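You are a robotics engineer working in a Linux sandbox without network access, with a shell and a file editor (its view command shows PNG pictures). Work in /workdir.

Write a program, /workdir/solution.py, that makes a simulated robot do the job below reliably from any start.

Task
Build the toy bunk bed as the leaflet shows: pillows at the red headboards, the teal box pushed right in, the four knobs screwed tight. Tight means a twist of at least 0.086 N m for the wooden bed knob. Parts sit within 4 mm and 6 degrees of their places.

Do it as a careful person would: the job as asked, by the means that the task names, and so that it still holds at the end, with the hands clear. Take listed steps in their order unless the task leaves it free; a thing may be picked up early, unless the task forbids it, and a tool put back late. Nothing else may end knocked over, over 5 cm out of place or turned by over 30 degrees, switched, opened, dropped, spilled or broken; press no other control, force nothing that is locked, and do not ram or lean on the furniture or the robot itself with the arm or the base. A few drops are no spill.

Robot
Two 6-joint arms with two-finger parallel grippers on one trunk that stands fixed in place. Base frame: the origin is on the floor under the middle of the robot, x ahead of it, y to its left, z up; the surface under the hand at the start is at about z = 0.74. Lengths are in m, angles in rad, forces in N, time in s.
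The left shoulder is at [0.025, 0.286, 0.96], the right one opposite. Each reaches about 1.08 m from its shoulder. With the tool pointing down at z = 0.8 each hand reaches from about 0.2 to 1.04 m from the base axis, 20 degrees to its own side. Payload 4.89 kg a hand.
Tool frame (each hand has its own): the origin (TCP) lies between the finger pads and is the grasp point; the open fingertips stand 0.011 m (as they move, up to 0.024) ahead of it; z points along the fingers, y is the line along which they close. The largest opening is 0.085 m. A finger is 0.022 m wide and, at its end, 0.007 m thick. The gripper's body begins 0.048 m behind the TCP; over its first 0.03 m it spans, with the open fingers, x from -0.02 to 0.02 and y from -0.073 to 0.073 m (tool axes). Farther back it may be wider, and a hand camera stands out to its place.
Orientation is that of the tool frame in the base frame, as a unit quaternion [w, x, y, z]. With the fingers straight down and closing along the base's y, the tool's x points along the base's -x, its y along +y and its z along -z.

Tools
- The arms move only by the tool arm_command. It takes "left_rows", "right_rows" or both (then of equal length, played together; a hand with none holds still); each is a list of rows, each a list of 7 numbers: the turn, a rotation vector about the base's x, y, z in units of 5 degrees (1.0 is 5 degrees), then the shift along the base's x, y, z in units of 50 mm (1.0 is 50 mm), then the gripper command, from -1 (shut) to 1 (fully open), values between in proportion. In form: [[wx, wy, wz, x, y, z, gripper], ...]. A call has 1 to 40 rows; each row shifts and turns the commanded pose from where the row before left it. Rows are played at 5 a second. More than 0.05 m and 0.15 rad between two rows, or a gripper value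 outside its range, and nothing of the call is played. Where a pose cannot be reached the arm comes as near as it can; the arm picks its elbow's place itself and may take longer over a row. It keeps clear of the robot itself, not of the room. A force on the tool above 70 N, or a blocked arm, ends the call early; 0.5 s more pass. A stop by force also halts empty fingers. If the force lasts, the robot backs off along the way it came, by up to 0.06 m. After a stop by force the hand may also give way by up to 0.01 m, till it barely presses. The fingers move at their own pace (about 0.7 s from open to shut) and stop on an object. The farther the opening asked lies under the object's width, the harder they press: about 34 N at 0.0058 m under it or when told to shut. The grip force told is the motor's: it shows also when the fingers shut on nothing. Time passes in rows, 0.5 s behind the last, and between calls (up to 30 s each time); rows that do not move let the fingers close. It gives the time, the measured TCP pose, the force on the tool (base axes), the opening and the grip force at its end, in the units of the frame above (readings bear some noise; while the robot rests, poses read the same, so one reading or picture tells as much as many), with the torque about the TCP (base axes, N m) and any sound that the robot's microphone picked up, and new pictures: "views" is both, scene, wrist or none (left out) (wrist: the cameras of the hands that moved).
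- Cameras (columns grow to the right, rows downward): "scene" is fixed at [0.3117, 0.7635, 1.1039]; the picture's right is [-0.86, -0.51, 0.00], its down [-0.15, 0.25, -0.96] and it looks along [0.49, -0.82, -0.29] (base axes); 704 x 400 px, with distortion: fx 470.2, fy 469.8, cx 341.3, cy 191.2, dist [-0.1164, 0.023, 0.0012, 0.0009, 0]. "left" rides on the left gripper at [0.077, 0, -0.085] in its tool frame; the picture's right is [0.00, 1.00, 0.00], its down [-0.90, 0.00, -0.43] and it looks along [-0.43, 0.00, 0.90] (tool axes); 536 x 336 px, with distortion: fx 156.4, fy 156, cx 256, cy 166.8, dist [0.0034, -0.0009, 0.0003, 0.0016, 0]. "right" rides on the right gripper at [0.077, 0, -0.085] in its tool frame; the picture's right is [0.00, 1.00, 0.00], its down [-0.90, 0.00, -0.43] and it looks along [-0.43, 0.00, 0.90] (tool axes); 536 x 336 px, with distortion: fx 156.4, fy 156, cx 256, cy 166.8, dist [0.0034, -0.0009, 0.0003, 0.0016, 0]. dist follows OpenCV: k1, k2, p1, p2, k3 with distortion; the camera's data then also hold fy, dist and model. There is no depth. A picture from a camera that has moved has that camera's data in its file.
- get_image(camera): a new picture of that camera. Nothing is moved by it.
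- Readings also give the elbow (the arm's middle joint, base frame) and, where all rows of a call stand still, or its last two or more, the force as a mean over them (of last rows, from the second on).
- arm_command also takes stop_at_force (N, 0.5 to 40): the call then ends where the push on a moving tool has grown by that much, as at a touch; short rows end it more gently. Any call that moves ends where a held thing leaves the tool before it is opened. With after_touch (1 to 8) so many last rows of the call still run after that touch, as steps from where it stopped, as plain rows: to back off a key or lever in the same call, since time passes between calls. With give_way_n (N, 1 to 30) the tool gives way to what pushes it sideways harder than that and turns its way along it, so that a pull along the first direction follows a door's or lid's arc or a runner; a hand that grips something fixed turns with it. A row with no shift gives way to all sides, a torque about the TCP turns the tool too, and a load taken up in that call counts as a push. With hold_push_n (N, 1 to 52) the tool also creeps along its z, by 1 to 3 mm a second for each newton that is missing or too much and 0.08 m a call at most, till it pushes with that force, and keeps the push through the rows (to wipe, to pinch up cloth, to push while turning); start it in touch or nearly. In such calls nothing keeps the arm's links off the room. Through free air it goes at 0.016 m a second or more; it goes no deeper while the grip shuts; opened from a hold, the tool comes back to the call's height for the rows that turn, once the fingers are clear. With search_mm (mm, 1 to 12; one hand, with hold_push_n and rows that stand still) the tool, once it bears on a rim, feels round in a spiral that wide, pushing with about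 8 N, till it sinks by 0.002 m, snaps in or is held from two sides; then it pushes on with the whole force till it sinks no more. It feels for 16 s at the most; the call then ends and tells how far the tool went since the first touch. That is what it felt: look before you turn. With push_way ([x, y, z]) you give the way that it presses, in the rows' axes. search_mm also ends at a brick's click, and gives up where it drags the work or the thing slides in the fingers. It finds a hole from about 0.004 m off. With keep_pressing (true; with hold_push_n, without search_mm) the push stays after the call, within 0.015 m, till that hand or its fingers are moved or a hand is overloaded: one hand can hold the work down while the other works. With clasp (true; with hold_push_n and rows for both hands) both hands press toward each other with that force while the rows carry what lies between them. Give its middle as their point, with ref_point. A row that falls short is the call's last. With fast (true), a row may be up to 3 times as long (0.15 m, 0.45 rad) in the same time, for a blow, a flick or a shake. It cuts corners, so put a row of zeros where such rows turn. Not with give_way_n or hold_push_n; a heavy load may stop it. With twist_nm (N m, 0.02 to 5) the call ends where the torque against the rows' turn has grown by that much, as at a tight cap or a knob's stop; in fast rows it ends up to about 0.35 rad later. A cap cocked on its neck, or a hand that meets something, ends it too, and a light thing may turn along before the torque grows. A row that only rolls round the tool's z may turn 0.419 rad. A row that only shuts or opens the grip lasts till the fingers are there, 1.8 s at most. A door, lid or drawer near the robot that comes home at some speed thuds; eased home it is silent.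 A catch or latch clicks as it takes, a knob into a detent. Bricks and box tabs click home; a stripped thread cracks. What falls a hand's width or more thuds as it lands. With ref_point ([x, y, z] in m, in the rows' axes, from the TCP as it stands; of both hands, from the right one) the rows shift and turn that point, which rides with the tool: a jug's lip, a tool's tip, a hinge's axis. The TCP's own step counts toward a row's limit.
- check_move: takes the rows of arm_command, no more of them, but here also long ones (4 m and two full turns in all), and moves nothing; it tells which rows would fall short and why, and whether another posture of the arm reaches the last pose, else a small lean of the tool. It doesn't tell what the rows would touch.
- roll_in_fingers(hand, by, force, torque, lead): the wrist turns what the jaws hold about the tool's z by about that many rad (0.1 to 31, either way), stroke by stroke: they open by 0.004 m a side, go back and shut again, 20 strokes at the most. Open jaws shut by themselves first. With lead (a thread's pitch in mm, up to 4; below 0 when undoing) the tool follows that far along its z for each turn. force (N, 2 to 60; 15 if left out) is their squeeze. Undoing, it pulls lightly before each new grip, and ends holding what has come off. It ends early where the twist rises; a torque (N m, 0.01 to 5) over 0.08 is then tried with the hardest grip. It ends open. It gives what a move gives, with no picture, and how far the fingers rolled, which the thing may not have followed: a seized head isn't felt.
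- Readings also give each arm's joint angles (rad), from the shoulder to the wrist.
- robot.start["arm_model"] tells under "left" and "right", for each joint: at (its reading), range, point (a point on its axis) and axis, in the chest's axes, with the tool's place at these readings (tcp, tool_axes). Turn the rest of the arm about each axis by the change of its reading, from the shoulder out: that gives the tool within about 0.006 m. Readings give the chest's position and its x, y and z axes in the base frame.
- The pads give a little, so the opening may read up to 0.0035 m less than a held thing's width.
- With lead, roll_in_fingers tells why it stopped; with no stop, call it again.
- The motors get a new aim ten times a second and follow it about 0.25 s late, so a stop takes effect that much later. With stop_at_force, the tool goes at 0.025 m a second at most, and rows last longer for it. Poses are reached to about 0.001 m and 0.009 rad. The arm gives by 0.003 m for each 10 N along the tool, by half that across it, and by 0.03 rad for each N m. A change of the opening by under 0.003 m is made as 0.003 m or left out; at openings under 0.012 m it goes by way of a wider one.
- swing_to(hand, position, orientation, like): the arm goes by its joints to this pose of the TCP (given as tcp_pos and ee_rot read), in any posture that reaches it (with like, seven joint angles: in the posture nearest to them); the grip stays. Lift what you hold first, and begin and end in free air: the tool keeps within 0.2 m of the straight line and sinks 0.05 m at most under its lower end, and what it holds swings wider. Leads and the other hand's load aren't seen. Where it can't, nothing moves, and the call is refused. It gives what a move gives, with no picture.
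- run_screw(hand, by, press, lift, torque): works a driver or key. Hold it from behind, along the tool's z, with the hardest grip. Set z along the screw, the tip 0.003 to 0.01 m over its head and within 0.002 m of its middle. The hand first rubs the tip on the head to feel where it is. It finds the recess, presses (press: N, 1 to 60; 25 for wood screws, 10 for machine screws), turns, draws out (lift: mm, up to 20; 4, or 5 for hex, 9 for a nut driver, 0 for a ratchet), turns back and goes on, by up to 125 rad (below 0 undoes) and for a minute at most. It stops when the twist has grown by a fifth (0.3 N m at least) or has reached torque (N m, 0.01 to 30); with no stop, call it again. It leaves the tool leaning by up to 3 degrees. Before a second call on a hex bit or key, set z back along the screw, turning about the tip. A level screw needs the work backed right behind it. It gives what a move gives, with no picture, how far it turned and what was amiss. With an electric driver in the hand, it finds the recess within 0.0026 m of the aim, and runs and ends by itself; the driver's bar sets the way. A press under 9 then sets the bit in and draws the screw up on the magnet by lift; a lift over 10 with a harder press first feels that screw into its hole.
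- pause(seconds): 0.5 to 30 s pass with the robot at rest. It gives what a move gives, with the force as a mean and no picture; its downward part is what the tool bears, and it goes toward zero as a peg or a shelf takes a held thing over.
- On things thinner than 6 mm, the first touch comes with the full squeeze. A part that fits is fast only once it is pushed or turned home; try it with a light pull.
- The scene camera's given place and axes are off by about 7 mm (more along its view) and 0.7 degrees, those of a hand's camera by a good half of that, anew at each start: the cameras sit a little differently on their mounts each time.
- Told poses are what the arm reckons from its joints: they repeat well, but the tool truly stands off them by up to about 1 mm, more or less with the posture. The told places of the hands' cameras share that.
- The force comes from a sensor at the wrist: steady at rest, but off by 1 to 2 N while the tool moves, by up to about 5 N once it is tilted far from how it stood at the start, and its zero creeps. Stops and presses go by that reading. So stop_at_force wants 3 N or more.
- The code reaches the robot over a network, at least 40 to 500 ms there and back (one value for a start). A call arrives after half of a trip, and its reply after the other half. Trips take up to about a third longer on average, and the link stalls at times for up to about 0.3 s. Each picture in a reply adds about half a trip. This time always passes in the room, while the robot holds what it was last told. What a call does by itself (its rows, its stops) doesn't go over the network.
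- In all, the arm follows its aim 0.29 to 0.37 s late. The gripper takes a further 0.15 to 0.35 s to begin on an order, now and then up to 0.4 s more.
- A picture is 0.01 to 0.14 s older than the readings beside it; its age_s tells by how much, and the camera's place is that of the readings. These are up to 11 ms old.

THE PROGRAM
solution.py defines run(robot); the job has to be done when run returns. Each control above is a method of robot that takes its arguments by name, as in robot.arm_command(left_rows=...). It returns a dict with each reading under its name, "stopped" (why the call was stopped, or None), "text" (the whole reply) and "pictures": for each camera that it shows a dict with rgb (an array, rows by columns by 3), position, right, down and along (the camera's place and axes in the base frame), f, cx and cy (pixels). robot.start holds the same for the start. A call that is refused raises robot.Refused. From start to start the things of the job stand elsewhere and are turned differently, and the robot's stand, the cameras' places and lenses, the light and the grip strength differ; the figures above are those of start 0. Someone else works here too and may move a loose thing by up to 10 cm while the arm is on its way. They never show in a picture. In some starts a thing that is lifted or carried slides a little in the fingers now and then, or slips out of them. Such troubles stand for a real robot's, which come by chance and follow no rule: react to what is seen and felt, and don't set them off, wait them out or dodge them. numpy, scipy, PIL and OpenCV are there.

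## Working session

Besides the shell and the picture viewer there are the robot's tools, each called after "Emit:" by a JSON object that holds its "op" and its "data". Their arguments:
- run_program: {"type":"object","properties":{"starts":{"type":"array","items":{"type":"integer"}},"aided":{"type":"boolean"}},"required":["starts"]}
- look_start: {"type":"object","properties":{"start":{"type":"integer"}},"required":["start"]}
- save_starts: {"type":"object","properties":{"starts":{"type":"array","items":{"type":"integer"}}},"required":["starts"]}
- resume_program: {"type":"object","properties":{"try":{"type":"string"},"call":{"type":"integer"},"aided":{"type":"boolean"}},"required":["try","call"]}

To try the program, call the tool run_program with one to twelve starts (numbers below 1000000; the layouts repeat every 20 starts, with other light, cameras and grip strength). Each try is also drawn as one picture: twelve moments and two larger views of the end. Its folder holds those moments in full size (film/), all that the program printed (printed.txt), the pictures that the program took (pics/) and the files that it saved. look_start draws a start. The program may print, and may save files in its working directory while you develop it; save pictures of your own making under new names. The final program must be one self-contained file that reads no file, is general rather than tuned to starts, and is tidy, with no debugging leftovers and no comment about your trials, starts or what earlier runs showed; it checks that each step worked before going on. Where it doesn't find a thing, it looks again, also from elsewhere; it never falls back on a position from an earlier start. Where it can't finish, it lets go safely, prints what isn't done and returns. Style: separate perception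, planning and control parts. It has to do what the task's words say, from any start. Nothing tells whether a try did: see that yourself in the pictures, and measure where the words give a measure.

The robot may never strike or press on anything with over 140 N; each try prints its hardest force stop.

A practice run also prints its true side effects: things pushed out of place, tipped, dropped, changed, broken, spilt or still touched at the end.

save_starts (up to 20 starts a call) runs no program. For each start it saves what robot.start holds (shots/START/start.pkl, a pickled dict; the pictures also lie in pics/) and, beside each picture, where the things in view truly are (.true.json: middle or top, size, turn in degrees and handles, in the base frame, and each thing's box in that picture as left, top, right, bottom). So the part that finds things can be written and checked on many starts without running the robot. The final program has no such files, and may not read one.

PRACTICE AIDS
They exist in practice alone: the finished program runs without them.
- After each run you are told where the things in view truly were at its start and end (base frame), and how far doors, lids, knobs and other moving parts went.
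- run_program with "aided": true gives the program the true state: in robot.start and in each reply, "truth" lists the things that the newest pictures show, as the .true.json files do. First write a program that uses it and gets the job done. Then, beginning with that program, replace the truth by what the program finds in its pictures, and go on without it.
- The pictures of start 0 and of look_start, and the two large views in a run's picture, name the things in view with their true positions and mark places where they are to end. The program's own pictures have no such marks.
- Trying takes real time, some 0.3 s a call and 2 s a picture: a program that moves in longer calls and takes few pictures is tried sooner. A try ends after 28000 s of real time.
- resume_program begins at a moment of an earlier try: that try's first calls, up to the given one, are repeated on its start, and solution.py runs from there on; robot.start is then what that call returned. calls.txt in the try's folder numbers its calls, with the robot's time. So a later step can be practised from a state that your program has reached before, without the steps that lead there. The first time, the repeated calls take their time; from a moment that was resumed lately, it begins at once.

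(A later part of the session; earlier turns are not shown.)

```bash
cd /workdir && cat src/00_head.py src/10_geometry.py src/20_shapes.py src/25_kit.py
```

```text
"""Builds the toy bunk bed of the leaflet with two arms and their hand cameras."""

from collections import Counter
from contextlib import suppress
from dataclasses import dataclass, field
from functools import cached_property, lru_cache
from itertools import islice, permutations, product, takewhile

import cv2
import numpy as np
from numpy.linalg import norm
from scipy.spatial import ConvexHull
from scipy.spatial.transform import Rotation
# ======================================================================================
# Geometry
# ======================================================================================

MM = 0.001
X, Y, Z = np.eye(3)


def frame(position=(0, 0, 0), rotation=None):
    """A 4 x 4 rigid transform."""
    pose = np.eye(4)
    pose[:3, 3] = position
    if rotation is not None:
        pose[:3, :3] = rotation
    return pose


def spin(rotvec):
    return frame(rotation=cv2.Rodrigues(np.asarray(rotvec, float))[0])


def turn(axis, degrees):
    return spin(np.asarray(axis, float) * np.radians(degrees))


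def shift(x=0.0, y=0.0, z=0.0):
    """A translation given in millimetres."""
    return frame(np.array([x, y, z]) * MM)


def inverse(pose):
    return frame(-pose[:3, :3].T @ pose[:3, 3], pose[:3, :3].T)


def rigid(pose):
    """The pose without the skew that rounding leaves in it."""
    return frame(pose[:3, 3], Rotation.from_matrix(pose[:3, :3]).as_matrix())


def transform(pose, points):
    return np.asarray(points) @ pose[:3, :3].T + pose[:3, 3]


def moved(pose, offset):
    """The pose shifted along the axes of the frame it is given in."""
    return frame(offset) @ pose


def raised(pose, height):
    return moved(pose, height * Z)


def rotvec_between(first, second):
    return Rotation.from_matrix(second[:3, :3] @ first[:3, :3].T).as_rotvec()


def degrees_between(first, second):
    return float(np.degrees(norm(rotvec_between(first, second))))


def distance(first, second):
    return float(norm(first[:3, 3] - second[:3, 3]))


def yaw_of(pose):
    return float(np.degrees(np.arctan2(pose[1, 0], pose[0, 0])))


def tilt_of(pose):
    return float(np.degrees(np.arccos(np.clip(pose[2, 2], -1, 1))))


def wrap(degrees):
    return (degrees + 180) % 360 - 180


def unit(vectors):
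    return vectors / np.maximum(norm(vectors, axis=-1, keepdims=True), 1e-12)


class Solid:
    """A convex body of one paint: the hull of points given in millimetres."""

    def __init__(self, points, paint):
        self.points = np.asarray(points, float) * MM
        self.paint = paint
        hull = ConvexHull(self.points)
        self.planes = hull.equations[np.unique(hull.equations.round(5), axis=0, return_index=True)[1]]
        self.facets, self.facet_normals = hull.simplices, hull.equations[:, :3]
        facet, corner = np.nonzero(hull.neighbors > np.arange(len(hull.simplices))[:, None])
        normals = np.stack([self.facet_normals[facet], self.facet_normals[hull.neighbors[facet, corner]]], 1)
        ends = np.stack([hull.simplices[facet, (corner + 1) % 3], hull.simplices[facet, (corner + 2) % 3]], 1)
        bent = (normals[:, 0] * normals[:, 1]).sum(1) < 0.9999
        self.edges, self.edge_normals = ends[bent], normals[bent]
        self.low, self.high = self.points.min(0), self.points.max(0)
        self.middle = (self.low + self.high) / 2
        self.radius = norm(self.points - self.middle, axis=1).max()

    def cast(self, origin, rays):
        """Where unit rays from one origin enter the body (inf for a miss) and the normal there."""
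        depth, normal = np.full(len(rays), np.inf), np.zeros((len(rays), 3))
        to_middle = self.middle - origin
        near = np.flatnonzero(to_middle @ to_middle - (rays @ to_middle) ** 2 < self.radius ** 2)
        if len(near):
            slope = rays[near] @ self.planes[:, :3].T
            slope[np.abs(slope) < 1e-9] = 1e-9
            reach = -(self.planes[:, :3] @ origin + self.planes[:, 3]) / slope
            entries = np.where(slope < 0, reach, -np.inf)
            entry = entries.max(1)
            hit = (entry > 0) & (entry < np.where(slope > 0, reach, np.inf).min(1))
            depth[near[hit]] = entry[hit]
            normal[near[hit]] = self.planes[entries[hit].argmax(1), :3]
        return depth, normal

    def sweeps(self, points, way, margin):
        """Whether the body comes within a margin of any point as it moves off along a unit vector."""
        offsets = points - self.middle
        points = points[(offsets ** 2).sum(1) - (offsets @ way) ** 2 < (self.radius + margin) ** 2]
        slope = self.planes[:, :3] @ way
        slope[np.abs(slope) < 1e-9] = 1e-9
        reach = (points @ self.planes[:, :3].T + self.planes[:, 3] - margin) / slope
        return bool((reach[:, slope > 0].max(1, initial=0) < reach[:, slope < 0].min(1)).any())

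    def at(self, pose):
        return Solid(transform(pose, self.points) / MM, self.paint)


class Shape:
    """A rigid thing made of solids. Marks are flat outlines on upward faces, such as holes."""

    def __init__(self, solids, marks=()):
        self.solids, self.marks = list(solids), list(marks)
        bodies = self.solids + self.marks
        first = np.cumsum([0] + [len(body.points) for body in bodies])
        self.points = np.vstack([body.points for body in bodies])
        self.edges = np.vstack([body.edges + start for body, start in zip(bodies, first)])
        self.edge_normals = np.vstack([body.edge_normals for body in bodies])
        self.on_mark = self.edges[:, 0] >= first[len(self.solids)]
        self.sharp = ((self.edge_normals[:, 0] * self.edge_normals[:, 1]).sum(1) < 0.6) & ~self.on_mark
        self.low, self.high = self.points.min(0), self.points.max(0)
        self.middle = (self.low + self.high) / 2
        self.radius = norm(self.points - self.middle, axis=1).max()
        self.corners = self.points[ConvexHull(self.points).vertices]

    def cast(self, origin, rays):
        """Depth, normal and paint (-1 for a miss) that unit rays from one origin meet first."""
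        depth, normal = np.full(len(rays), np.inf), np.zeros((len(rays), 3))
        paint = np.full(len(rays), -1)
        for body in self.solids + self.marks:
            body_depth, body_normal = body.cast(origin, rays)
            nearer = body_depth < depth + (4 * MM if body in self.marks else 0)
            depth[nearer], normal[nearer], paint[nearer] = body_depth[nearer], body_normal[nearer], body.paint
        return depth, normal, paint

    def gap(self, points):
        """A lower bound of each point's distance from the shape; negative inside."""
        return np.min([(points @ s.planes[:, :3].T + s.planes[:, 3]).max(1) for s in self.solids], axis=0)

    @cached_property
    def skin(self):
        """Points spread evenly over the outer surface, with their normals and paints."""
        random = np.random.default_rng(0)
        triangles = np.vstack([s.points[s.facets] for s in self.solids])
        normals = np.vstack([s.facet_normals for s in self.solids])
        paints = np.concatenate([np.full(len(s.facets), s.paint) for s in self.solids])
        areas = norm(np.cross(triangles[:, 1] - triangles[:, 0], triangles[:, 2] - triangles[:, 0]), axis=1) / 2
        count = int(np.clip(areas.sum() / (3 * MM) ** 2, 500, 4000))
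        chosen = random.choice(len(areas), count, p=areas / areas.sum())
        points = (triangles[chosen] * random.dirichlet(np.ones(3), count)[:, :, None]).sum(1)
        outer = self.gap(points + 0.3 * MM * normals[chosen]) > 0
        return points[outer], normals[chosen][outer], paints[chosen][outer]

    def bottom(self, pose):
        return transform(pose, self.corners)[:, 2].min()

    def top(self, pose):
        return transform(pose, self.corners)[:, 2].max()

    def settled(self, down):
        """The pose in which the shape rests over the origin, on the plane z = 0, with about that side down."""
        planes = ConvexHull(self.corners).equations
        centre = self.skin[0].mean(0)
        feet = centre - planes[:, :3] * (planes[:, :3] @ centre + planes[:, 3])[:, None]
        steady = planes[(feet @ planes[:, :3].T + planes[:, 3]).max(1) < 1e-6, :3]
        rotation = Rotation.align_vectors([-Z], [steady[(steady @ down).argmax()]])[0].as_matrix()
        pose = frame(-rotation @ self.middle, rotation)
        return raised(pose, -self.bottom(pose))


def span(extent):
    """A pair of limits; a single number stands for plus and minus that much."""
    return (-extent, extent) if np.isscalar(extent) else tuple(sorted(extent))


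def block(x, y, z, paint, rounding=0.0):
    """A box between the given limits, its edges optionally rounded."""
    corners = np.array(list(product(span(x), span(y), span(z))), float)
    if not rounding:
        return Solid(corners, paint)
    outward = np.sign(corners - corners.mean(0))
    octant = unit(np.array([(2, 0, 0), (0, 2, 0), (0, 0, 2), (1, 1, 1)] + list(permutations((0, 1, 1.732)))))
    return Solid((corners[:, None] + outward[:, None] * rounding * (octant - 1)).reshape(-1, 3), paint)


def lathe(profile, paint, place=None, sides=16):
    """A convex body of revolution about z from (radius, height) pairs, set at a place."""
    angles = np.arange(sides) * 2 * np.pi / sides
    swell = 2 / (1 + np.cos(np.pi / sides))
    points = [(swell * r * np.cos(a), swell * r * np.sin(a), z) for r, z in profile for a in angles]
    return Solid(points if place is None else transform(place, np.array(points) * MM) / MM, paint)


def tenon(x, half, z, chamfer, paint):
    """An upright square pin with a chamfered lower end."""
    levels = [(half - chamfer, z[0]), (half, z[0] + chamfer), (half, z[1])]
    return Solid([(x + i * r, j * r, height) for r, height in levels for i, j in product((-1, 1), repeat=2)], paint)


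def square_hole(x, y, z, half):
    return block((x - half, x + half), (y - half, y + half), (z, z + 0.02), DARK)


def round_hole(x, y, z, radius):
    return lathe([(radius, z), (radius, z + 0.02)], DARK, shift(x, y), sides=12)
# ======================================================================================
# The shapes of the kit and of the hand, in millimetres
#
# Bunks and mattresses: x from head to foot, y from the front to the back, z up from the underside.
# ======================================================================================

TABLE, WHITE, WOOD, BOARD, RED, TEAL, GREEN, BLUE, YELLOW, DARK = range(10)

POST_HOLES = [(x, y) for y in (34, -34) for x in (-86, 86)]
LOWER_TOP, UPPER_TOP, RECESS_DEPTH = 43.3, 17.3, 5
POST_TENON, POST_SHOULDER, POST_LENGTH = 17.5, 101.5, 130
RAIL_PEG, LADDER_FOOT, STEP_TOP = 11, 16, 19.3
KNOB_BALL, KNOB_RADIUS = 28, 11


def tray(outer, inner, bottom, floor, top, paint):
    """A floor with four walls; outer and inner are half sizes."""
    return ([block(*outer, (bottom, floor), paint)]
            + [block(outer[0], (s * inner[1], s * outer[1]), (floor, top), paint) for s in (-1, 1)]
            + [block((s * inner[0], s * outer[0]), inner[1], (floor, top), paint) for s in (-1, 1)])


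def bunk_frame(bottom, top, head_top, foot_top):
    return tray((95, 43), (76, 31), bottom, top - RECESS_DEPTH, top, WHITE) + [
        block((-90, -82), 20, (top - 2, head_top), RED, 2), block((82, 90), 20, (top - 2, foot_top), WOOD, 2)]


def lower_bunk_shape():
    legs = [block((x - 9, x + 9), (y - 9, y + 9), (0, 22), WHITE) for x, y in POST_HOLES]
    guides = [block(x, 42.5, (0, 22), WHITE) for x in ((-75, -69.5), (-10.5, -5))]
    step = block((16, 76), (-60, -43), (0, STEP_TOP), WOOD)
    holes = [square_hole(x, y, LOWER_TOP, 5.3) for x, y in POST_HOLES]
    return Shape(bunk_frame(22, LOWER_TOP, 78, 59.5) + legs + guides + [step],
                 holes + [square_hole(x, -51, STEP_TOP, 4.5) for x in (26, 66)])


def upper_bunk_shape():
    holes = [round_hole(x, y, 16, 4.5) for x, y in POST_HOLES]
    holes += [round_hole(x, y, 16, 3.25) for x, y in ((-60, -37), (0, -37), (-56, 37), (56, 37))]
    return Shape(bunk_frame(0, UPPER_TOP, 33, 33), holes)


def mattress_shape(paint):
    return Shape([block(74.5, 29.5, (0, 15.5), paint, 2.5), block((-69, -40.5), 23, (13, 22.3), WHITE, 2.5)])


def post_shape():
    dowel = lathe([(3.8, POST_SHOULDER), (3.8, POST_LENGTH - 1.5), (2.6, POST_LENGTH)], WOOD)
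    shaft = block(7.9, 7.9, (POST_TENON, POST_SHOULDER), WHITE)
    return Shape([tenon(0, 4.9, (0, POST_TENON), 1.5, WOOD), shaft, dowel])


def rail_shape(half_span):
    pegs = [lathe([(1.9, 0), (2.9, 1.2), (2.9, RAIL_PEG)], WOOD, shift(x), 12) for x in span(half_span)]
    stiles = [block((x - 4, x + 4), 4, (RAIL_PEG, 47), GREEN) for x in span(half_span)]
    bars = [block(half_span - 4, 3.8, z, GREEN) for z in ((20.6, 26), (35, 46))]
    return Shape(pegs + stiles + bars)


def ladder_shape():
    rungs = [block(16, 3.2, (z - 2.8, z + 2.8), WOOD) for z in range(39, 160, 23)]
    return Shape([tenon(x, 3.9, (0, 166), 1.2, RED) for x in (-20, 20)] + rungs)


def knob_shape():
    ball = [(KNOB_RADIUS * np.sin(a), KNOB_BALL + KNOB_RADIUS * np.cos(a)) for a in np.radians(range(8, 150, 15))]
    return Shape([lathe([(7.9, 0), (7.9, 21)], WOOD), lathe(ball, WOOD, sides=20)])


def box_shape():
    handle = shift(0, -36, 9.8) @ turn(X, 90)
    return Shape(tray((27.9, 35.8), (24.8, 32.7), 0, 3, 18.5, TEAL)
                 + [lathe([(r, z[0]), (r, z[1])], WOOD, handle, 12) for r, z in ((2.8, (0, 6.2)), (4.8, (6.2, 9)))])


def finger_reach(opening):
    """How far the fingertips stand ahead of the TCP: they swing forward as they close."""
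    return (np.sqrt(57.5 ** 2 - (opening / MM / 2 - 5.7) ** 2) - 33) * MM


@lru_cache(maxsize=None)
def gripper_shape(opening_mm):
    """The hand in its tool frame; the two pads come first."""
    h, tip = opening_mm / 2, finger_reach(opening_mm * MM) / MM
    elbow = (np.interp(h, (0, 17.5, 42.5), (55, 61, 62)), np.interp(h, (0, 17.5, 42.5), (-63, -72, -87)))

    def plates(half_width, outline):
        return [Solid([(x, s * y, z) for x in span(half_width) for y, z in outline], DARK) for s in (-1, 1)]

    pads = plates(11, [(h, tip), (h + 7.5, tip), (h + 7.5, tip - 38), (h, tip - 38)])
    backs = plates(8, [(h + 7, tip - 4), (h + 13, tip - 8), (h + 15, tip - 40), (h + 7, tip - 40)])
    knuckles = plates(14, [(h + 2, tip - 38), (h + 14, tip - 38), (h + 31, tip - 46), (elbow[0] + 7, elbow[1]),
                           (elbow[0] + 3, elbow[1] - 7), (30, -90), (h + 2, tip - 50)])
    links = plates(19.5, [(h + 2, tip - 40), (h + 13, tip - 40), (h + 14, tip - 48), (20, -83), (7, -80), (7, -72)])
    palm = plates(19.5, [(0, -52), (17, -52), (30, -60), (38, -76), (38, -100), (0, -100)])
    body = lathe([(24, -82), (39, -98), (39, -190)], DARK, sides=12)
    socket = block((-62, -36), 16, (-130, -88), DARK)
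    camera = Solid([(x, y, z) for y in (-24, 24) for x, z in ((66, -90), (88, -80), (99, -102), (77, -113))], DARK)
    bracket = Solid([(x, y, z) for y in (-9, 9) for x, z in ((72, -98), (77, -110), (36, -135), (36, -118))], DARK)
    return Shape(pads + backs + knuckles + links + palm + [body, socket, camera, bracket])
# ======================================================================================
# The kit and its leaflet
# ======================================================================================

@dataclass
class Pinch:
    """A place where the fingers can take a part, in millimetres."""
    point: tuple
    axis: np.ndarray        # the fingers close along it
    width: float
    bite: float             # how far the fingertips reach past the point


@dataclass(eq=False)
class Kind:
    name: str
    shape: Shape
    pinches: list           # the best comes first
    turns: int = 1          # it looks the same so many times in a turn about its z
    peg: float = 0.0        # how many millimetres of its foot stand in a hole
    telltale: int = None    # the paint of the piece that tells one end from the other

    @property
    def round(self):
        return self.turns > 4

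    @cached_property
    def symmetries(self):
        return [turn(Z, 360 * k / self.turns) for k in range(self.turns)]

    @cached_property
    def rests(self):
        """The ways in which it can rest on a level surface, upright first."""
        sides = {1: (X, Y, -X, -Y), 2: (X, Y)}.get(self.turns, (X,))
        return [self.shape.settled(down) for down in (-Z, *sides, Z)]

    @cached_property
    def slants(self):
        """The ways in which it can lie on a broad side with one end propped up."""
        lowest, poses = min(map(self.shape.top, self.rests)), []
        for rest, angle in product(self.rests, (-32, 32)):
            if self.shape.top(rest) < 1.3 * lowest:
                length, width, _ = np.ptp(transform(rest, self.shape.corners), axis=0)
                poses.append(turn(Y if length > width else X, angle) @ rest)
        return [raised(pose, -self.shape.bottom(pose)) for pose in poses]

    @cached_property
    def pieces(self):
        """The shapes of the telltale piece and of the rest."""
        return [Shape(s for s in self.shape.solids if (s.paint == self.telltale) is own) for own in (True, False)]

    def turned_like(self, pose, other):
        """The pose that looks the same as this one and is turned most like the other."""
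        if self.round:
            return pose @ turn(Z, yaw_of(inverse(pose) @ other))
        return min((pose @ symmetry for symmetry in self.symmetries), key=lambda same: degrees_between(same, other))

    def misfit(self, pose, place):
        """By how many millimetres and degrees a pose is off a place."""
        offset = transform(pose, self.shape.middle) - transform(place, self.shape.middle)
        return np.array([norm(offset) / MM, degrees_between(self.turned_like(pose, place), place)])


def rail_kind(name, half_span):
    ends = span(half_span - 16)
    pinches = [Pinch((x, 0, 40.5), Y, 8, 7.5) for x in (0, *ends)] + [Pinch((x, 0, 33.3), Z, 25.5, 6) for x in ends]
    if half_span < 35:
        pinches.append(Pinch((0, 0, 39), X, 2 * half_span + 8, 6))
    return Kind(name, rail_shape(half_span), pinches, turns=2, peg=RAIL_PEG)


def mattress_kind(name, paint):
    pinches = [Pinch((x, 0, 12), Y, 59, 3) for x in (0, 58, -58)]
    pinches += [Pinch((x, y, 7.75), Z, 15.5, 8) for x, y in ((0, -18), (0, 18), (58, 0))]
    return Kind(name, mattress_shape(paint), pinches, telltale=WHITE)


LOWER_BUNK = Kind("lower bunk", lower_bunk_shape(), [
    Pinch((-86, 0, 62), X, 8, 12), Pinch((86, 0, 53), X, 8, 6.5), *(Pinch((x, y, 9), Y, 18, 8) for x, y in POST_HOLES)])
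UPPER_BUNK = Kind("upper bunk", upper_bunk_shape(), telltale=RED, pinches=[
    *(Pinch((x, 0, 26.5), X, 8, 6.5) for x in (-86, 86)), *(Pinch((0, y, 8.65), Z, 17.5, 7) for y in (-37, 37))])
BOX = Kind("teal box", box_shape(), [Pinch((0, y, 11), X, 56, 6) for y in (-20, 0, 20)], telltale=WOOD)
BLUE_MATTRESS, YELLOW_MATTRESS = mattress_kind("blue mattress", BLUE), mattress_kind("yellow mattress", YELLOW)
POST = Kind("post", post_shape(), [Pinch((0, 0, z), axis, 16, 10) for z in (92, 70) for axis in (X, Y)],
            turns=4, peg=POST_TENON)
KNOB = Kind("knob", knob_shape(), [Pinch((0, 0, KNOB_BALL), turn(Z, a)[:3, 1], 22, 8.5) for a in range(0, 180, 30)],
            turns=12)
LONG_RAIL, SHORT_RAIL = rail_kind("long rail", 56), rail_kind("short rail", 30)
LADDER = Kind("ladder", ladder_shape(), [Pinch((0, 0, 154), Y, 6.5, 6), Pinch((0, 0, 152), X, 48, 6),
                                         Pinch((0, 0, 115), X, 48, 6)], turns=2, peg=LADDER_FOOT)
RACK = Kind("drilled board", Shape([block(115, 145, (0, 23), BOARD)]), [], turns=2)
PLAIN_BOARD = Kind("plain board", Shape([block(109.5, 145, (0, 9), BOARD)]), [], turns=2)


@dataclass(eq=False)
class Step:
    """One part's place in the bed."""
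    name: str
    kind: Kind
    base: Kind              # the part that takes it
    seat: np.ndarray        # its pose in that part's frame
    depth: float            # how many millimetres it goes in


CORNERS = ["back head", "back foot", "front head", "front foot"]
LEAFLET = [
    Step("lower bunk", LOWER_BUNK, LOWER_BUNK, np.eye(4), 0),
    Step("teal box", BOX, LOWER_BUNK, shift(-40, -6.5), 0),
    Step("blue mattress", BLUE_MATTRESS, LOWER_BUNK, shift(z=38.3), 5.5),
    *(Step(f"{corner} post", POST, LOWER_BUNK, shift(x, y, 26), 18) for corner, (x, y) in zip(CORNERS, POST_HOLES)),
    Step("upper bunk", UPPER_BUNK, LOWER_BUNK, shift(z=128), 28),
    *(Step(f"{corner} knob", KNOB, UPPER_BUNK, shift(x, y, 17.5), 10.5) for corner, (x, y) in zip(CORNERS, POST_HOLES)),
    Step("yellow mattress", YELLOW_MATTRESS, UPPER_BUNK, shift(z=12.3), 5.5),
    Step("long rail", LONG_RAIL, UPPER_BUNK, shift(0, 37, 6.7), 11),
    Step("short rail", SHORT_RAIL, UPPER_BUNK, shift(-30, -37, 6.7), 11),
    Step("ladder", LADDER, LOWER_BUNK, shift(46, -51, 4), 16),
]
KIT = Counter(sorted((step.kind for step in LEAFLET), key=lambda kind: -kind.shape.radius))
```

```bash
cd /workdir && cat src/30_views.py src/40_scene.py
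```

```text
# ======================================================================================
# Perception: pictures
# ======================================================================================

TABLE_HEIGHT = 0.74

# Redness, blueness and brightness of each paint against the table (logarithms), and their spreads.
PAINT_LOOKS = {
    TABLE: ((0.0, 0.0, -0.1), (0.03, 0.03, 0.25)),
    WHITE: ((0.18, 0.02, 0.25), (0.035, 0.035, 0.33)),
    WOOD: ((0.355, -0.19, -0.05), (0.04, 0.046, 0.3)),
    BOARD: ((0.265, -0.118, 0.2), (0.03, 0.03, 0.25)),
    RED: ((0.88, 0.02, -0.4), (0.16, 0.07, 0.3)),
    TEAL: ((-0.57, 0.18, -0.45), (0.22, 0.06, 0.3)),
    GREEN: ((-0.26, -0.33, -0.3), (0.09, 0.07, 0.28)),
    BLUE: ((-0.11, 0.37, -0.15), (0.055, 0.05, 0.3)),
    YELLOW: ((0.34, -0.52, -0.05), (0.035, 0.11, 0.25)),
    DARK: ((0.16, 0.19, -1.15), (0.08, 0.09, 0.35)),
}


class Camera:
    """What is learnt about one hand camera: how it really sits on its mount, and how it shows the table."""

    def __init__(self):
        self.correction = np.eye(4)
        self.table_colour = np.array([125.0, 148.0, 122.0])


class View:
    """One picture with the means to project into it."""

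    def __init__(self, picture, camera, blockers=()):
        self.told = rigid(frame(picture["position"], np.column_stack([picture[k] for k in ("right", "down", "along")])))
        self.camera, self.blockers = camera, list(blockers)
        self.rgb = np.asarray(picture["rgb"], np.float32)
        self.focal = np.array([picture["f"], picture.get("fy", picture["f"])])
        self.centre = np.array([picture["cx"], picture["cy"]])
        self.distortion = np.asarray(picture.get("dist", np.zeros(5)), float)
        self.size = np.array(self.rgb.shape[1::-1])
        self.table_colour = camera.table_colour = self.measure_table_colour()

    @property
    def pose(self):
        return self.told @ self.camera.correction

    def pixels(self, points):
        """The pixels of points given in the camera's frame."""
        flat = np.clip(points[..., :2] / np.maximum(points[..., 2:], 1e-4), -2.5, 2.5)
        x, y = flat[..., 0], flat[..., 1]
        k1, k2, p1, p2, k3 = self.distortion
        r2 = x * x + y * y
        radial = 1 + r2 * (k1 + r2 * (k2 + r2 * k3))
        bent = np.stack([x * radial + 2 * p1 * x * y + p2 * (r2 + 2 * x * x),
                         y * radial + 2 * p2 * x * y + p1 * (r2 + 2 * y * y)], -1)
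        return bent * self.focal + self.centre

    def project(self, points):
        return self.pixels(transform(inverse(self.pose), points))

    def rays(self, pixels):
        """Unit rays through pixels, in the camera's frame."""
        flat = ((np.asarray(pixels, float) - self.centre) / self.focal).reshape(-1, 1, 2)
        flat = cv2.undistortPoints(flat, np.eye(3), self.distortion).reshape(-1, 2)
        return unit(np.column_stack([flat, np.ones(len(flat))]))

    def on_plane(self, pixels, height):
        """Where the rays through pixels meet the level plane at a height."""
        rays, origin = self.rays(pixels) @ self.pose[:3, :3].T, self.pose[:3, 3]
        return origin + rays * (height - origin[2]) / np.minimum(rays[:, 2:], -1e-3)

    def shows(self, points, border=3):
        points = transform(inverse(self.pose), points)
        pixels = self.pixels(points)
        return ((pixels > border) & (pixels < self.size - 1 - border)).all(-1) & (points[..., 2] > 0.02)

    def hidden(self, points, others=()):
        """Which base frame points lie behind a hand or behind other (shape, pose) pairs."""
        hidden = np.zeros(len(points), bool)
        for shape, pose in [*self.blockers, *others]:
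            origin = transform(inverse(pose), self.pose[:3, 3])
            offsets = transform(inverse(pose), points) - origin
            to_middle, rays = shape.middle - origin, unit(offsets)
            if (to_middle @ to_middle - (rays @ to_middle) ** 2 < shape.radius ** 2).any():
                hidden |= shape.cast(origin, rays)[0] < norm(offsets, axis=1) - 1.5 * MM
        return hidden

    def measure_table_colour(self):
        """The colour of the dull green table top in this picture, whether its cast is warm or cool."""
        pixels = np.mgrid[0:self.size[0]:6, 0:self.size[1]:6].reshape(2, -1).T
        colours = self.rgb[pixels[:, 1], pixels[:, 0]]
        red, green, blue = np.log(colours + 1).T
        near = norm(self.on_plane(pixels, TABLE_HEIGHT) - self.pose[:3, 3], axis=1) < 0.6
        greenness, warmth = green - (red + blue) / 2, red - blue
        top = near & (colours[:, 1] > 50) & (greenness > 0.1) & (greenness < 0.35) & (np.abs(warmth) < 0.42)
        return np.median(colours[top], axis=0) if top.sum() > 150 else self.camera.table_colour

    @cached_property
    def paints(self):
        """For each paint, a picture of how likely each pixel is to show it."""
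        red, green, blue = np.log(cv2.GaussianBlur(self.rgb, (3, 3), 0.6) / self.table_colour + 0.1, dtype="f4").T
        brightness = (red + green + blue) / 3
        looks = (red - green, blue - green - 0.15 * brightness, brightness)
        odds = np.empty((len(PAINT_LOOKS), *self.rgb.shape[:2]), np.float32)
        for paint, (means, spreads) in PAINT_LOOKS.items():
            misfit = sum(((look - mean) / spread) ** 2 for look, mean, spread in zip(looks, means, spreads))
            odds[paint] = (1 + misfit.T / 8) ** -5.5 / np.prod(spreads)
        return odds / (odds.sum(0) + np.float32(0.1))

    def fill(self, image, points, value):
        """Paints the silhouette of a convex body with these corners."""
        points = transform(inverse(self.pose), points)
        points = points[points[:, 2] > 0.01]
        if len(points) > 2:
            fill_hull(image, self.pixels(points), value)


def fill_hull(image, pixels, value):
    cv2.fillConvexPoly(image, cv2.convexHull(np.round(pixels * 16).astype(np.int32)), float(value), shift=4)


def sample(image, pixels):
    """Bilinear samples of an image at an array of pixels."""
    grid = np.asarray(pixels, np.float32).reshape(len(pixels), -1, 2)
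    values = cv2.remap(image, grid, None, cv2.INTER_LINEAR, borderMode=cv2.BORDER_REPLICATE)
    return values.reshape(pixels.shape[:-1] + image.shape[2:])


@dataclass
class Outline:
    """Short pieces of the edges of a shape, in its own frame."""
    points: np.ndarray      # middles
    halves: np.ndarray      # half of each piece
    paints: np.ndarray      # the paints on either side; -1 is the background

    def where(self, keep):
        return Outline(self.points[keep], self.halves[keep], self.paints[keep])

    def drawn(self, pose, view):
        """The pieces in a picture: middles, halves and unit normals."""
        to_camera = inverse(view.pose) @ pose
        pixels = view.pixels(transform(to_camera, self.points))
        along = view.pixels(transform(to_camera, self.points + self.halves)) - pixels
        return pixels, along, unit(along[:, ::-1] * (1, -1))


def outline(shape, pose, view, others=(), spacing=3.0):
    """The edges that a view should show of a shape at a pose, in pieces a few pixels long."""
    to_camera = inverse(view.pose) @ pose
    eye = inverse(to_camera)[:3, 3]
    ends = shape.points[shape.edges]
    facing = (shape.edge_normals * (eye - ends.mean(1))[:, None]).sum(2) > 0
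    edges = np.flatnonzero((facing[:, 0] != facing[:, 1]) | (shape.sharp & facing.all(1)))
    lengths = norm(np.diff(view.pixels(transform(to_camera, ends[edges])), axis=1)[:, 0], axis=1)
    counts = np.where(lengths > 0.6, np.clip(np.round(lengths / spacing), 1, 40), 0).astype(int)
    edge, count = np.repeat(edges, counts), np.repeat(counts, counts)[:, None]
    share = ((np.arange(len(edge)) - np.repeat(np.cumsum(counts) - counts, counts))[:, None] + 0.5) / count
    direction = ends[edge, 1] - ends[edge, 0]
    pieces = Outline(ends[edge, 0] + direction * share, direction / (2 * count), np.zeros((len(edge), 2), int))
    in_picture = view.shows(transform(pose, pieces.points))
    pieces, edge = pieces.where(in_picture), edge[in_picture]
    ranges = norm(pieces.points - eye, axis=1)
    in_front = shape.cast(eye, unit(pieces.points - eye))[0] > ranges - np.where(shape.on_mark[edge], 4, 0.4) * MM
    pieces, ranges = pieces.where(in_front), ranges[in_front]
    if not len(ranges):
        return pieces
    pixels, _, across = pieces.drawn(pose, view)
    rays = view.rays(np.vstack([pixels + step * across for step in (-0.15, 0.15, -2.3, 2.3)]))
    _, normals, paints = shape.cast(eye, rays @ to_camera[:3, :3])
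    normals, paints = normals.reshape(4, -1, 3), paints.reshape(4, -1)
    beside = rays.reshape(4, -1, 3)[2:] * (ranges[:, None] - 5 * MM)
    covered = view.hidden(transform(view.pose, beside.reshape(-1, 3)), others).reshape(2, -1).any(0)
    broad_faces = (paints == paints[0]).all(0) & ((normals[:2] * normals[2:]).sum(2) > 0.6).all(0)
    crease = broad_faces & ((normals[0] * normals[1]).sum(1) < 0.6)
    pieces.paints = paints[:2].T
    return pieces.where(((paints[0] != paints[1]) | crease) & ~covered)


def match_edges(view, drawn, reach):
    """For each drawn piece, how far along its normal the picture's edge lies, and how distinct it is."""
    pixels, along, across = (value[:, None, None] for value in drawn)
    offsets = np.arange(-reach - 1, reach + 1.01, 0.5)
    grid = pixels + offsets[:, None, None] * across + np.array([-0.67, 0, 0.67])[:, None] * along
    colours = sample(view.rgb, grid).mean(2)
    steps = colours[:, 3:-1] - colours[:, 1:-3] + 0.5 * (colours[:, 4:] - colours[:, :-4])
    offsets, strength = offsets[2:-2], norm(steps, axis=2) / 2
    inner = strength[:, 1:-1]
    peaks = (inner >= strength[:, :-2]) & (inner > strength[:, 2:])
    merit = peaks * np.sqrt(inner) * np.exp(-0.5 * (offsets[1:-1] / (0.7 * reach)) ** 2)
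    rows, best = np.arange(len(merit)), merit.argmax(1) + 1
    before, peak, after = (strength[rows, best + k] for k in (-1, 0, 1))
    found = offsets[best] + 0.25 * (after - before) / np.maximum(2 * peak - before - after, 1e-6)
    weight = (merit.max(1) > 0) * peak ** 2 / (peak ** 2 + 10.0 ** 2)
    return np.where(weight > 0, found, 0), weight


class Freedom:
    """A small shift and turn that is to be fitted; beforehand it is nothing, give or take these spreads."""

    def __init__(self, mm, degrees):
        self.spread = np.concatenate([np.broadcast_to(mm, 3) * MM, np.radians(np.broadcast_to(degrees, 3))])
        self.amounts = np.zeros(6)      # in spreads

    @property
    def motion(self):
        twist = self.amounts * self.spread
        return frame(twist[:3]) @ spin(twist[3:])

    def about(self, anchor):
        """The motion in the base frame, if it is meant in the anchor's frame."""
        return anchor @ self.motion @ inverse(anchor)


def carried_by(freedoms, pose):
    """A pose after the motions of (freedom, anchor) pairs."""
    for freedom, anchor in freedoms:
        pose = freedom.about(anchor) @ pose
    return pose


@dataclass
class Sighting:
    """A shape in a view, with the (freedom, anchor) pairs that may move it there."""
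    shape: Shape
    expected: np.ndarray
    view: View
    others: list
    freedoms: list

    @property
    def pose(self):
        return carried_by(self.freedoms, self.expected)

    def equations(self, pieces, reach, columns):
        """How each freedom moves each piece across itself, how far it has to go, and its weight."""
        pose = self.pose
        points = transform(pose, pieces.points)
        pixels, along, across = drawn = pieces.drawn(pose, self.view)
        miss, weight = match_edges(self.view, drawn, reach)
        pull = ((self.view.project(points + 1e-5 * np.eye(3)[:, None]) - pixels) * across).sum(2).T / 1e-5
        slopes = np.zeros((len(points), len(columns), 6))
        for freedom, anchor in self.freedoms:
            axes, lever = anchor[:3, :3], np.cross(points - anchor[:3, 3], pull)
            slopes[:, columns[freedom]] = np.hstack([pull @ axes, lever @ axes]) * freedom.spread
        return slopes.reshape(len(points), -1), miss, weight * np.minimum(norm(along, axis=1) / 1.5, 1)


def fit(sightings, *rounds):
    """Sets the freedoms so that the shapes' edges lie on the pictures'. A round lists reaches in pixels."""
    freedoms = list(dict.fromkeys(freedom for seen in sightings for freedom, _ in seen.freedoms))
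    columns = {freedom: index for index, freedom in enumerate(freedoms)}
    for reaches in rounds or ((4, 3, 2), (1.5, 1.5)):
        outlines = [(seen, outline(seen.shape, seen.pose, seen.view, seen.others)) for seen in sightings]
        for reach in reaches:
            rows = [seen.equations(pieces, reach, columns) for seen, pieces in outlines if len(pieces.points) > 2]
            if not rows:
                return
            slopes, misses, weights = (np.concatenate(column) for column in zip(*rows))
            so_far = np.concatenate([freedom.amounts for freedom in freedoms])
            step = np.zeros(len(so_far))
            for tolerance in reach * np.array([1, 0.6, 0.4, 0.3, 0.25, 0.25]):
                weighted = slopes.T * (weights / (1 + ((misses - slopes @ step) / tolerance) ** 2))
                step = np.linalg.solve(weighted @ slopes + np.eye(len(step)), weighted @ misses - so_far)
            for freedom, change in zip(freedoms, step.reshape(-1, 6)):
                freedom.amounts += change


def likeness(shape, pose, views, others=(), due=0.01):
    """From 0 to 1, how well the views show the shape at that pose, by its edges and by its paints.

    It counts for less if the shares of the shape that the views leave open add up to less than is due.
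    """
    points, normals, paints = (values[:400] for values in shape.skin)
    edges, colours, exposure = np.array([0.0, 2.0]), np.zeros((2, len(PAINT_LOOKS))), 0.0
    for view in views:
        pieces = outline(shape, pose, view, others)
        pieces = pieces.where(pieces.paints[:, 0] != pieces.paints[:, 1])
        if len(pieces.points) < 3:
            continue
        drawn = pieces.drawn(pose, view)
        miss, weight = match_edges(view, drawn, 2.5)
        lengths = np.minimum(norm(drawn[1], axis=1), 3)
        edges += (lengths * np.sqrt(weight) * np.exp(-0.5 * (miss / 0.7) ** 2)).sum(), lengths.sum()
        eye, spots = transform(inverse(pose), view.pose[:3, 3]), transform(pose, points)
        rays = unit(points - eye)
        in_front = shape.cast(eye, rays)[0] > norm(points - eye, axis=1) - 0.5 * MM
        facing = np.maximum(-(normals * rays).sum(1), 0) * in_front
        area = facing * (view.shows(spots) & ~view.hidden(spots, others))
        exposure += area.sum() / (facing.sum() + 1e-9)
        column, row = np.clip(np.round(view.project(spots)), 0, view.size - 1).astype(int).T
        for total, values in zip(colours, (area * np.sqrt(view.paints[paints, row, column]), area)):
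            np.add.at(total, paints, values)
    importance = np.sqrt(colours[1])
    by_paint = (colours[0] / np.maximum(importance, 1e-9)).sum() / (importance.sum() + 1e-9)
    return float(by_paint * edges[0] / edges[1] * min(1, exposure / due))
# ======================================================================================
# Perception: the things on the table
# ======================================================================================

CELL = 0.004
MAP_ORIGIN, MAP_SIZE = np.array([0.1, -0.7]), np.array([270, 370])     # columns run along x, rows along y
SEEN, SURE = 0.36, 0.58     # the likeness from which a thing counts as seen, and as seen beyond doubt

# How far a fit may shift (mm) and turn (degrees) a thing.
FLAT = (8, 8, 0.2), (0.1, 0.1, 8)
TRACKED = (4, 4, 0.6), (1.5, 1.5, 5)
TUMBLED = (8, 8, 6), (10, 10, 10)


def cells(points):
    return (np.asarray(points)[..., :2] - MAP_ORIGIN) / CELL


def read_map(chart, points):
    index = np.clip(np.round(cells(points)), 0, MAP_SIZE - 1).astype(int)
    return chart[index[..., 1], index[..., 0]]


def blank_map():
    return np.zeros(MAP_SIZE[::-1], np.float32)


def disc(radius):
    return cv2.getStructuringElement(cv2.MORPH_ELLIPSE, (2 * round(radius / CELL) + 1,) * 2)


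def lay_flat(view, image, height):
    """A picture laid on the map of the level plane at a height."""
    to_camera = inverse(view.pose)
    plane = np.column_stack([to_camera[:3, :2] * CELL, transform(to_camera, (*MAP_ORIGIN, height))])
    lens = np.array([[view.focal[0], 0, view.centre[0]], [0, view.focal[1], view.centre[1]], [0, 0, 1]])
    flat = cv2.warpPerspective(image, lens @ plane, MAP_SIZE, flags=cv2.INTER_LINEAR | cv2.WARP_INVERSE_MAP)
    ahead = plane[2, 0] * np.arange(MAP_SIZE[0]) > -plane[2, 2] - plane[2, 1] * np.arange(MAP_SIZE[1])[:, None]
    return flat * ahead


class Thing:
    def __init__(self, kind, pose):
        self.kind, self.shape, self.pose = kind, kind.shape, pose
        self.base = None        # the part of the bed that it is fitted to
        self.carried = self.lost = False

    @property
    def middle(self):
        return transform(self.pose, self.shape.middle)


class Evidence:
    """Level slices through the room that tell where views show paint which no known thing accounts for."""

    def __init__(self, views, things):
        self.views, self.slices = views, {}
        self.covers, self.fresh = [], []
        bodies = [(transform(thing.pose, solid.points), solid.paint)
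                  for thing in things for solid in thing.shape.solids]
        for view in views:
            cover, explained = np.zeros(view.rgb.shape[:2], np.float32), np.zeros(view.paints.shape, np.uint8)
            for points, paint in sorted(bodies, key=lambda body: body[0][:, 2].max()):
                view.fill(cover, points, points[:, 2].max())
                view.fill(explained[paint], points, 1)
            for shape, pose in view.blockers:
                for solid in shape.solids:
                    view.fill(cover, transform(pose, solid.points), np.inf)
            self.covers.append(cover)
            self.fresh.append(view.paints * (1 - np.float32(0.8) * explained))

    def slice(self, paint, height):
        height = round(height / 0.006) * 0.006
        if (paint, height) not in self.slices:
            total, count = blank_map(), blank_map() + 0.3
            for view, cover, fresh in zip(self.views, self.covers, self.fresh):
                open_to_view = (cover < height + 0.006).astype(np.float32)
                total += lay_flat(view, fresh[paint] * open_to_view, height)
                count += lay_flat(view, open_to_view, height)
            self.slices[paint, height] = (total / count) ** 2
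        return self.slices[paint, height]

    def guesses(self, pattern, yaws, level, region, count):
        """The likeliest (score, pose) pairs for a template that rests at a height, in a region of the map."""
        points, paints, weights = pattern
        reach = int(norm(points[:, :2], axis=1).max() / CELL) + 2
        left, top, width, height = cv2.boundingRect(region)
        layers = [np.pad(self.slice(paint, level + z), reach)[top:, left:][:height + 2 * reach, :width + 2 * reach]
                  * np.float32(weight) for paint, z, weight in zip(paints, points[:, 2], weights)]
        scores = np.zeros((len(yaws), height, width), np.float32)
        for score, yaw in zip(scores, yaws):
            offsets = np.round(transform(turn(Z, yaw), points)[:, :2] / CELL).astype(int) + reach
            for layer, (column, row) in zip(layers, offsets):
                score += layer[row:row + height, column:column + width]
        scores *= region[top:top + height, left:left + width]
        found, apart = [], max(reach // 2, 4)
        for _ in range(count):
            index, row, column = best = np.unravel_index(scores.argmax(), scores.shape)
            place = frame((*(MAP_ORIGIN + CELL * np.array([left + column, top + row])), level))
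            found.append((scores[best], place @ turn(Z, yaws[index])))
            alike = np.abs(wrap(yaws - yaws[index])) < 85
            scores[alike, max(row - apart, 0):row + apart + 1, max(column - apart, 0):column + apart + 1] = 0
        return found

    def scores(self, pattern, places):
        """How well a template fits at each of an array of poses."""
        points, paints, weights = pattern
        spots = points @ places[:, :3, :3].transpose(0, 2, 1) + places[:, None, :3, 3]
        total, count = 0.0, 0.3
        for view, cover, fresh in zip(self.views, self.covers, self.fresh):
            if view.shows(places[0, :3, 3], 10):
                column, row = np.moveaxis(np.clip(np.round(view.project(spots)), 0, view.size - 1).astype(int), 2, 0)
                open_to_view = cover[row, column] < spots[..., 2] + 0.006
                total, count = total + fresh[paints, row, column] * open_to_view, count + open_to_view
        return ((total / count) ** 2 * (spots[..., 2] > TABLE_HEIGHT - 0.004)) @ weights

    def leaning(self, pattern, place):
        """The pose near a level one, tipped and lifted at will, in which a template fits best."""
        random, best = np.random.default_rng(0), place[None]
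        for spread in (1, 0.8, 0.6, 0.4, 0.3, 0.2, 0.1):
            places = best[random.integers(len(best), size=250)]
            turns = Rotation.from_rotvec(spread * random.normal(0, (22, 22, 10), (len(places), 3)), degrees=True)
            places[:, :3, :3] = turns.as_matrix() @ places[:, :3, :3]
            places[:, :3, 3] += spread * random.normal(0, (0.009, 0.009, 0.016), (len(places), 3))
            places = np.concatenate([best, places])
            best = places[np.argsort(-self.scores(pattern, places))[:6]]
        return best[0]


def template(shape, rest):
    """Weighted points that should show a paint and not the table, and points around them that should not."""
    points, normals, paints = shape.skin
    points, normals = transform(rest, points), normals @ rest[:3, :3].T
    showing = (normals[:, 2] > -0.1) & (points[:, 2] > 0.002)
    kinds, areas = np.unique(paints[showing], return_counts=True)
    rows = []
    for paint, share in zip(kinds, np.sqrt(areas) / np.sqrt(areas).sum()):
        own, hull = showing & (paints == paint), ConvexHull(points[paints == paint]).equations
        outward = ((points + 0.007 * normals) @ hull[:, :3].T + hull[:, 3]).max(1) > 0.004
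        rim = np.flatnonzero(own & outward & (normals[:, 2] < 0.6))[:int(8 + 32 * share)]
        inside = np.concatenate([rim, np.flatnonzero(own)[-int(6 + 20 * share):]])
        rows += [(points[k] - 0.003 * normals[k], paint, share / len(inside)) for k in inside]
        rows += [(points[k] - 0.003 * normals[k], TABLE, -share / len(inside)) for k in inside]
        rows += [(points[k] + 0.007 * normals[k], paint, -0.8 * share / len(rim)) for k in rim]
    return [np.array(column) for column in zip(*rows)]


class Scene:
    """What is known about the things on the table."""

    def __init__(self):
        self.things = []
        self.table_votes = blank_map()
        self.table = np.ones_like(self.table_votes, np.uint8)
        self.unknown = blank_map()      # how far a place lies inside what may be in the way: the leaflet, furniture
        self.surroundings = blank_map() + TABLE_HEIGHT      # how high that may stand

    def of_kind(self, kind):
        return [thing for thing in self.things if thing.kind is kind]

    def the(self, kind):
        return self.of_kind(kind)[0]

    def bodies(self, *but):
        return [(thing.shape, thing.pose) for thing in self.things if thing not in but]

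    def group(self, thing):
        """A thing and all that is fitted to it."""
        return [thing] + [member for rider in self.things if rider.base is thing for member in self.group(rider)]

    def move(self, thing, pose):
        motion = pose @ inverse(thing.pose)
        for member in self.group(thing):
            member.pose = rigid(motion @ member.pose)

    def heights(self, *but):
        """A map of the height of the things that stand on the table."""
        chart = blank_map() + TABLE_HEIGHT
        solids = [transform(thing.pose, solid.points) for thing in self.things for solid in thing.shape.solids
                  if thing not in but and not thing.carried]
        for points in sorted(solids, key=lambda corners: corners[:, 2].max()):
            fill_hull(chart, cells(points), points[:, 2].max())
        return chart

    def note_table(self, views):
        """Notes where the table is. What else stands on it may rise steeply, and what stands beside it sheer."""
        for view in views:
            bare = (lay_flat(view, view.paints[TABLE], TABLE_HEIGHT) > 0.6).astype(np.uint8)
            self.table_votes += cv2.morphologyEx(bare, cv2.MORPH_OPEN, disc(0.004))
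        self.table_votes += 2 * (self.heights() > TABLE_HEIGHT + MM)
        table = cv2.morphologyEx((self.table_votes >= 2).astype(np.uint8), cv2.MORPH_CLOSE, disc(0.016))
        self.table = cv2.morphologyEx(table, cv2.MORPH_OPEN, disc(0.024))
        before_table = (self.table.cumsum(1) == 0) & (self.table.sum(1, keepdims=True) * CELL > 0.2)
        self.unknown = CELL * cv2.distanceTransform(1 - (self.table | before_table), cv2.DIST_L2, 5)
        beside = blank_map() + 1
        fill_hull(beside, np.argwhere(self.unknown.T == 0), 0)
        self.surroundings = TABLE_HEIGHT + np.minimum(2.5 * self.unknown + beside, 0.2)

    def upheld(self, thing, pose):
        """A fitted pose, lifted out of what it has sunk into by a little."""
        corners = transform(pose, thing.shape.corners)
        sunk = read_map(cv2.erode(self.heights(*self.group(thing)), disc(CELL)), corners) - corners[:, 2]
        return raised(pose, sunk[sunk < 4 * MM].max(initial=0))

    def seat(self, step):
        return self.the(step.base).pose @ step.seat
```

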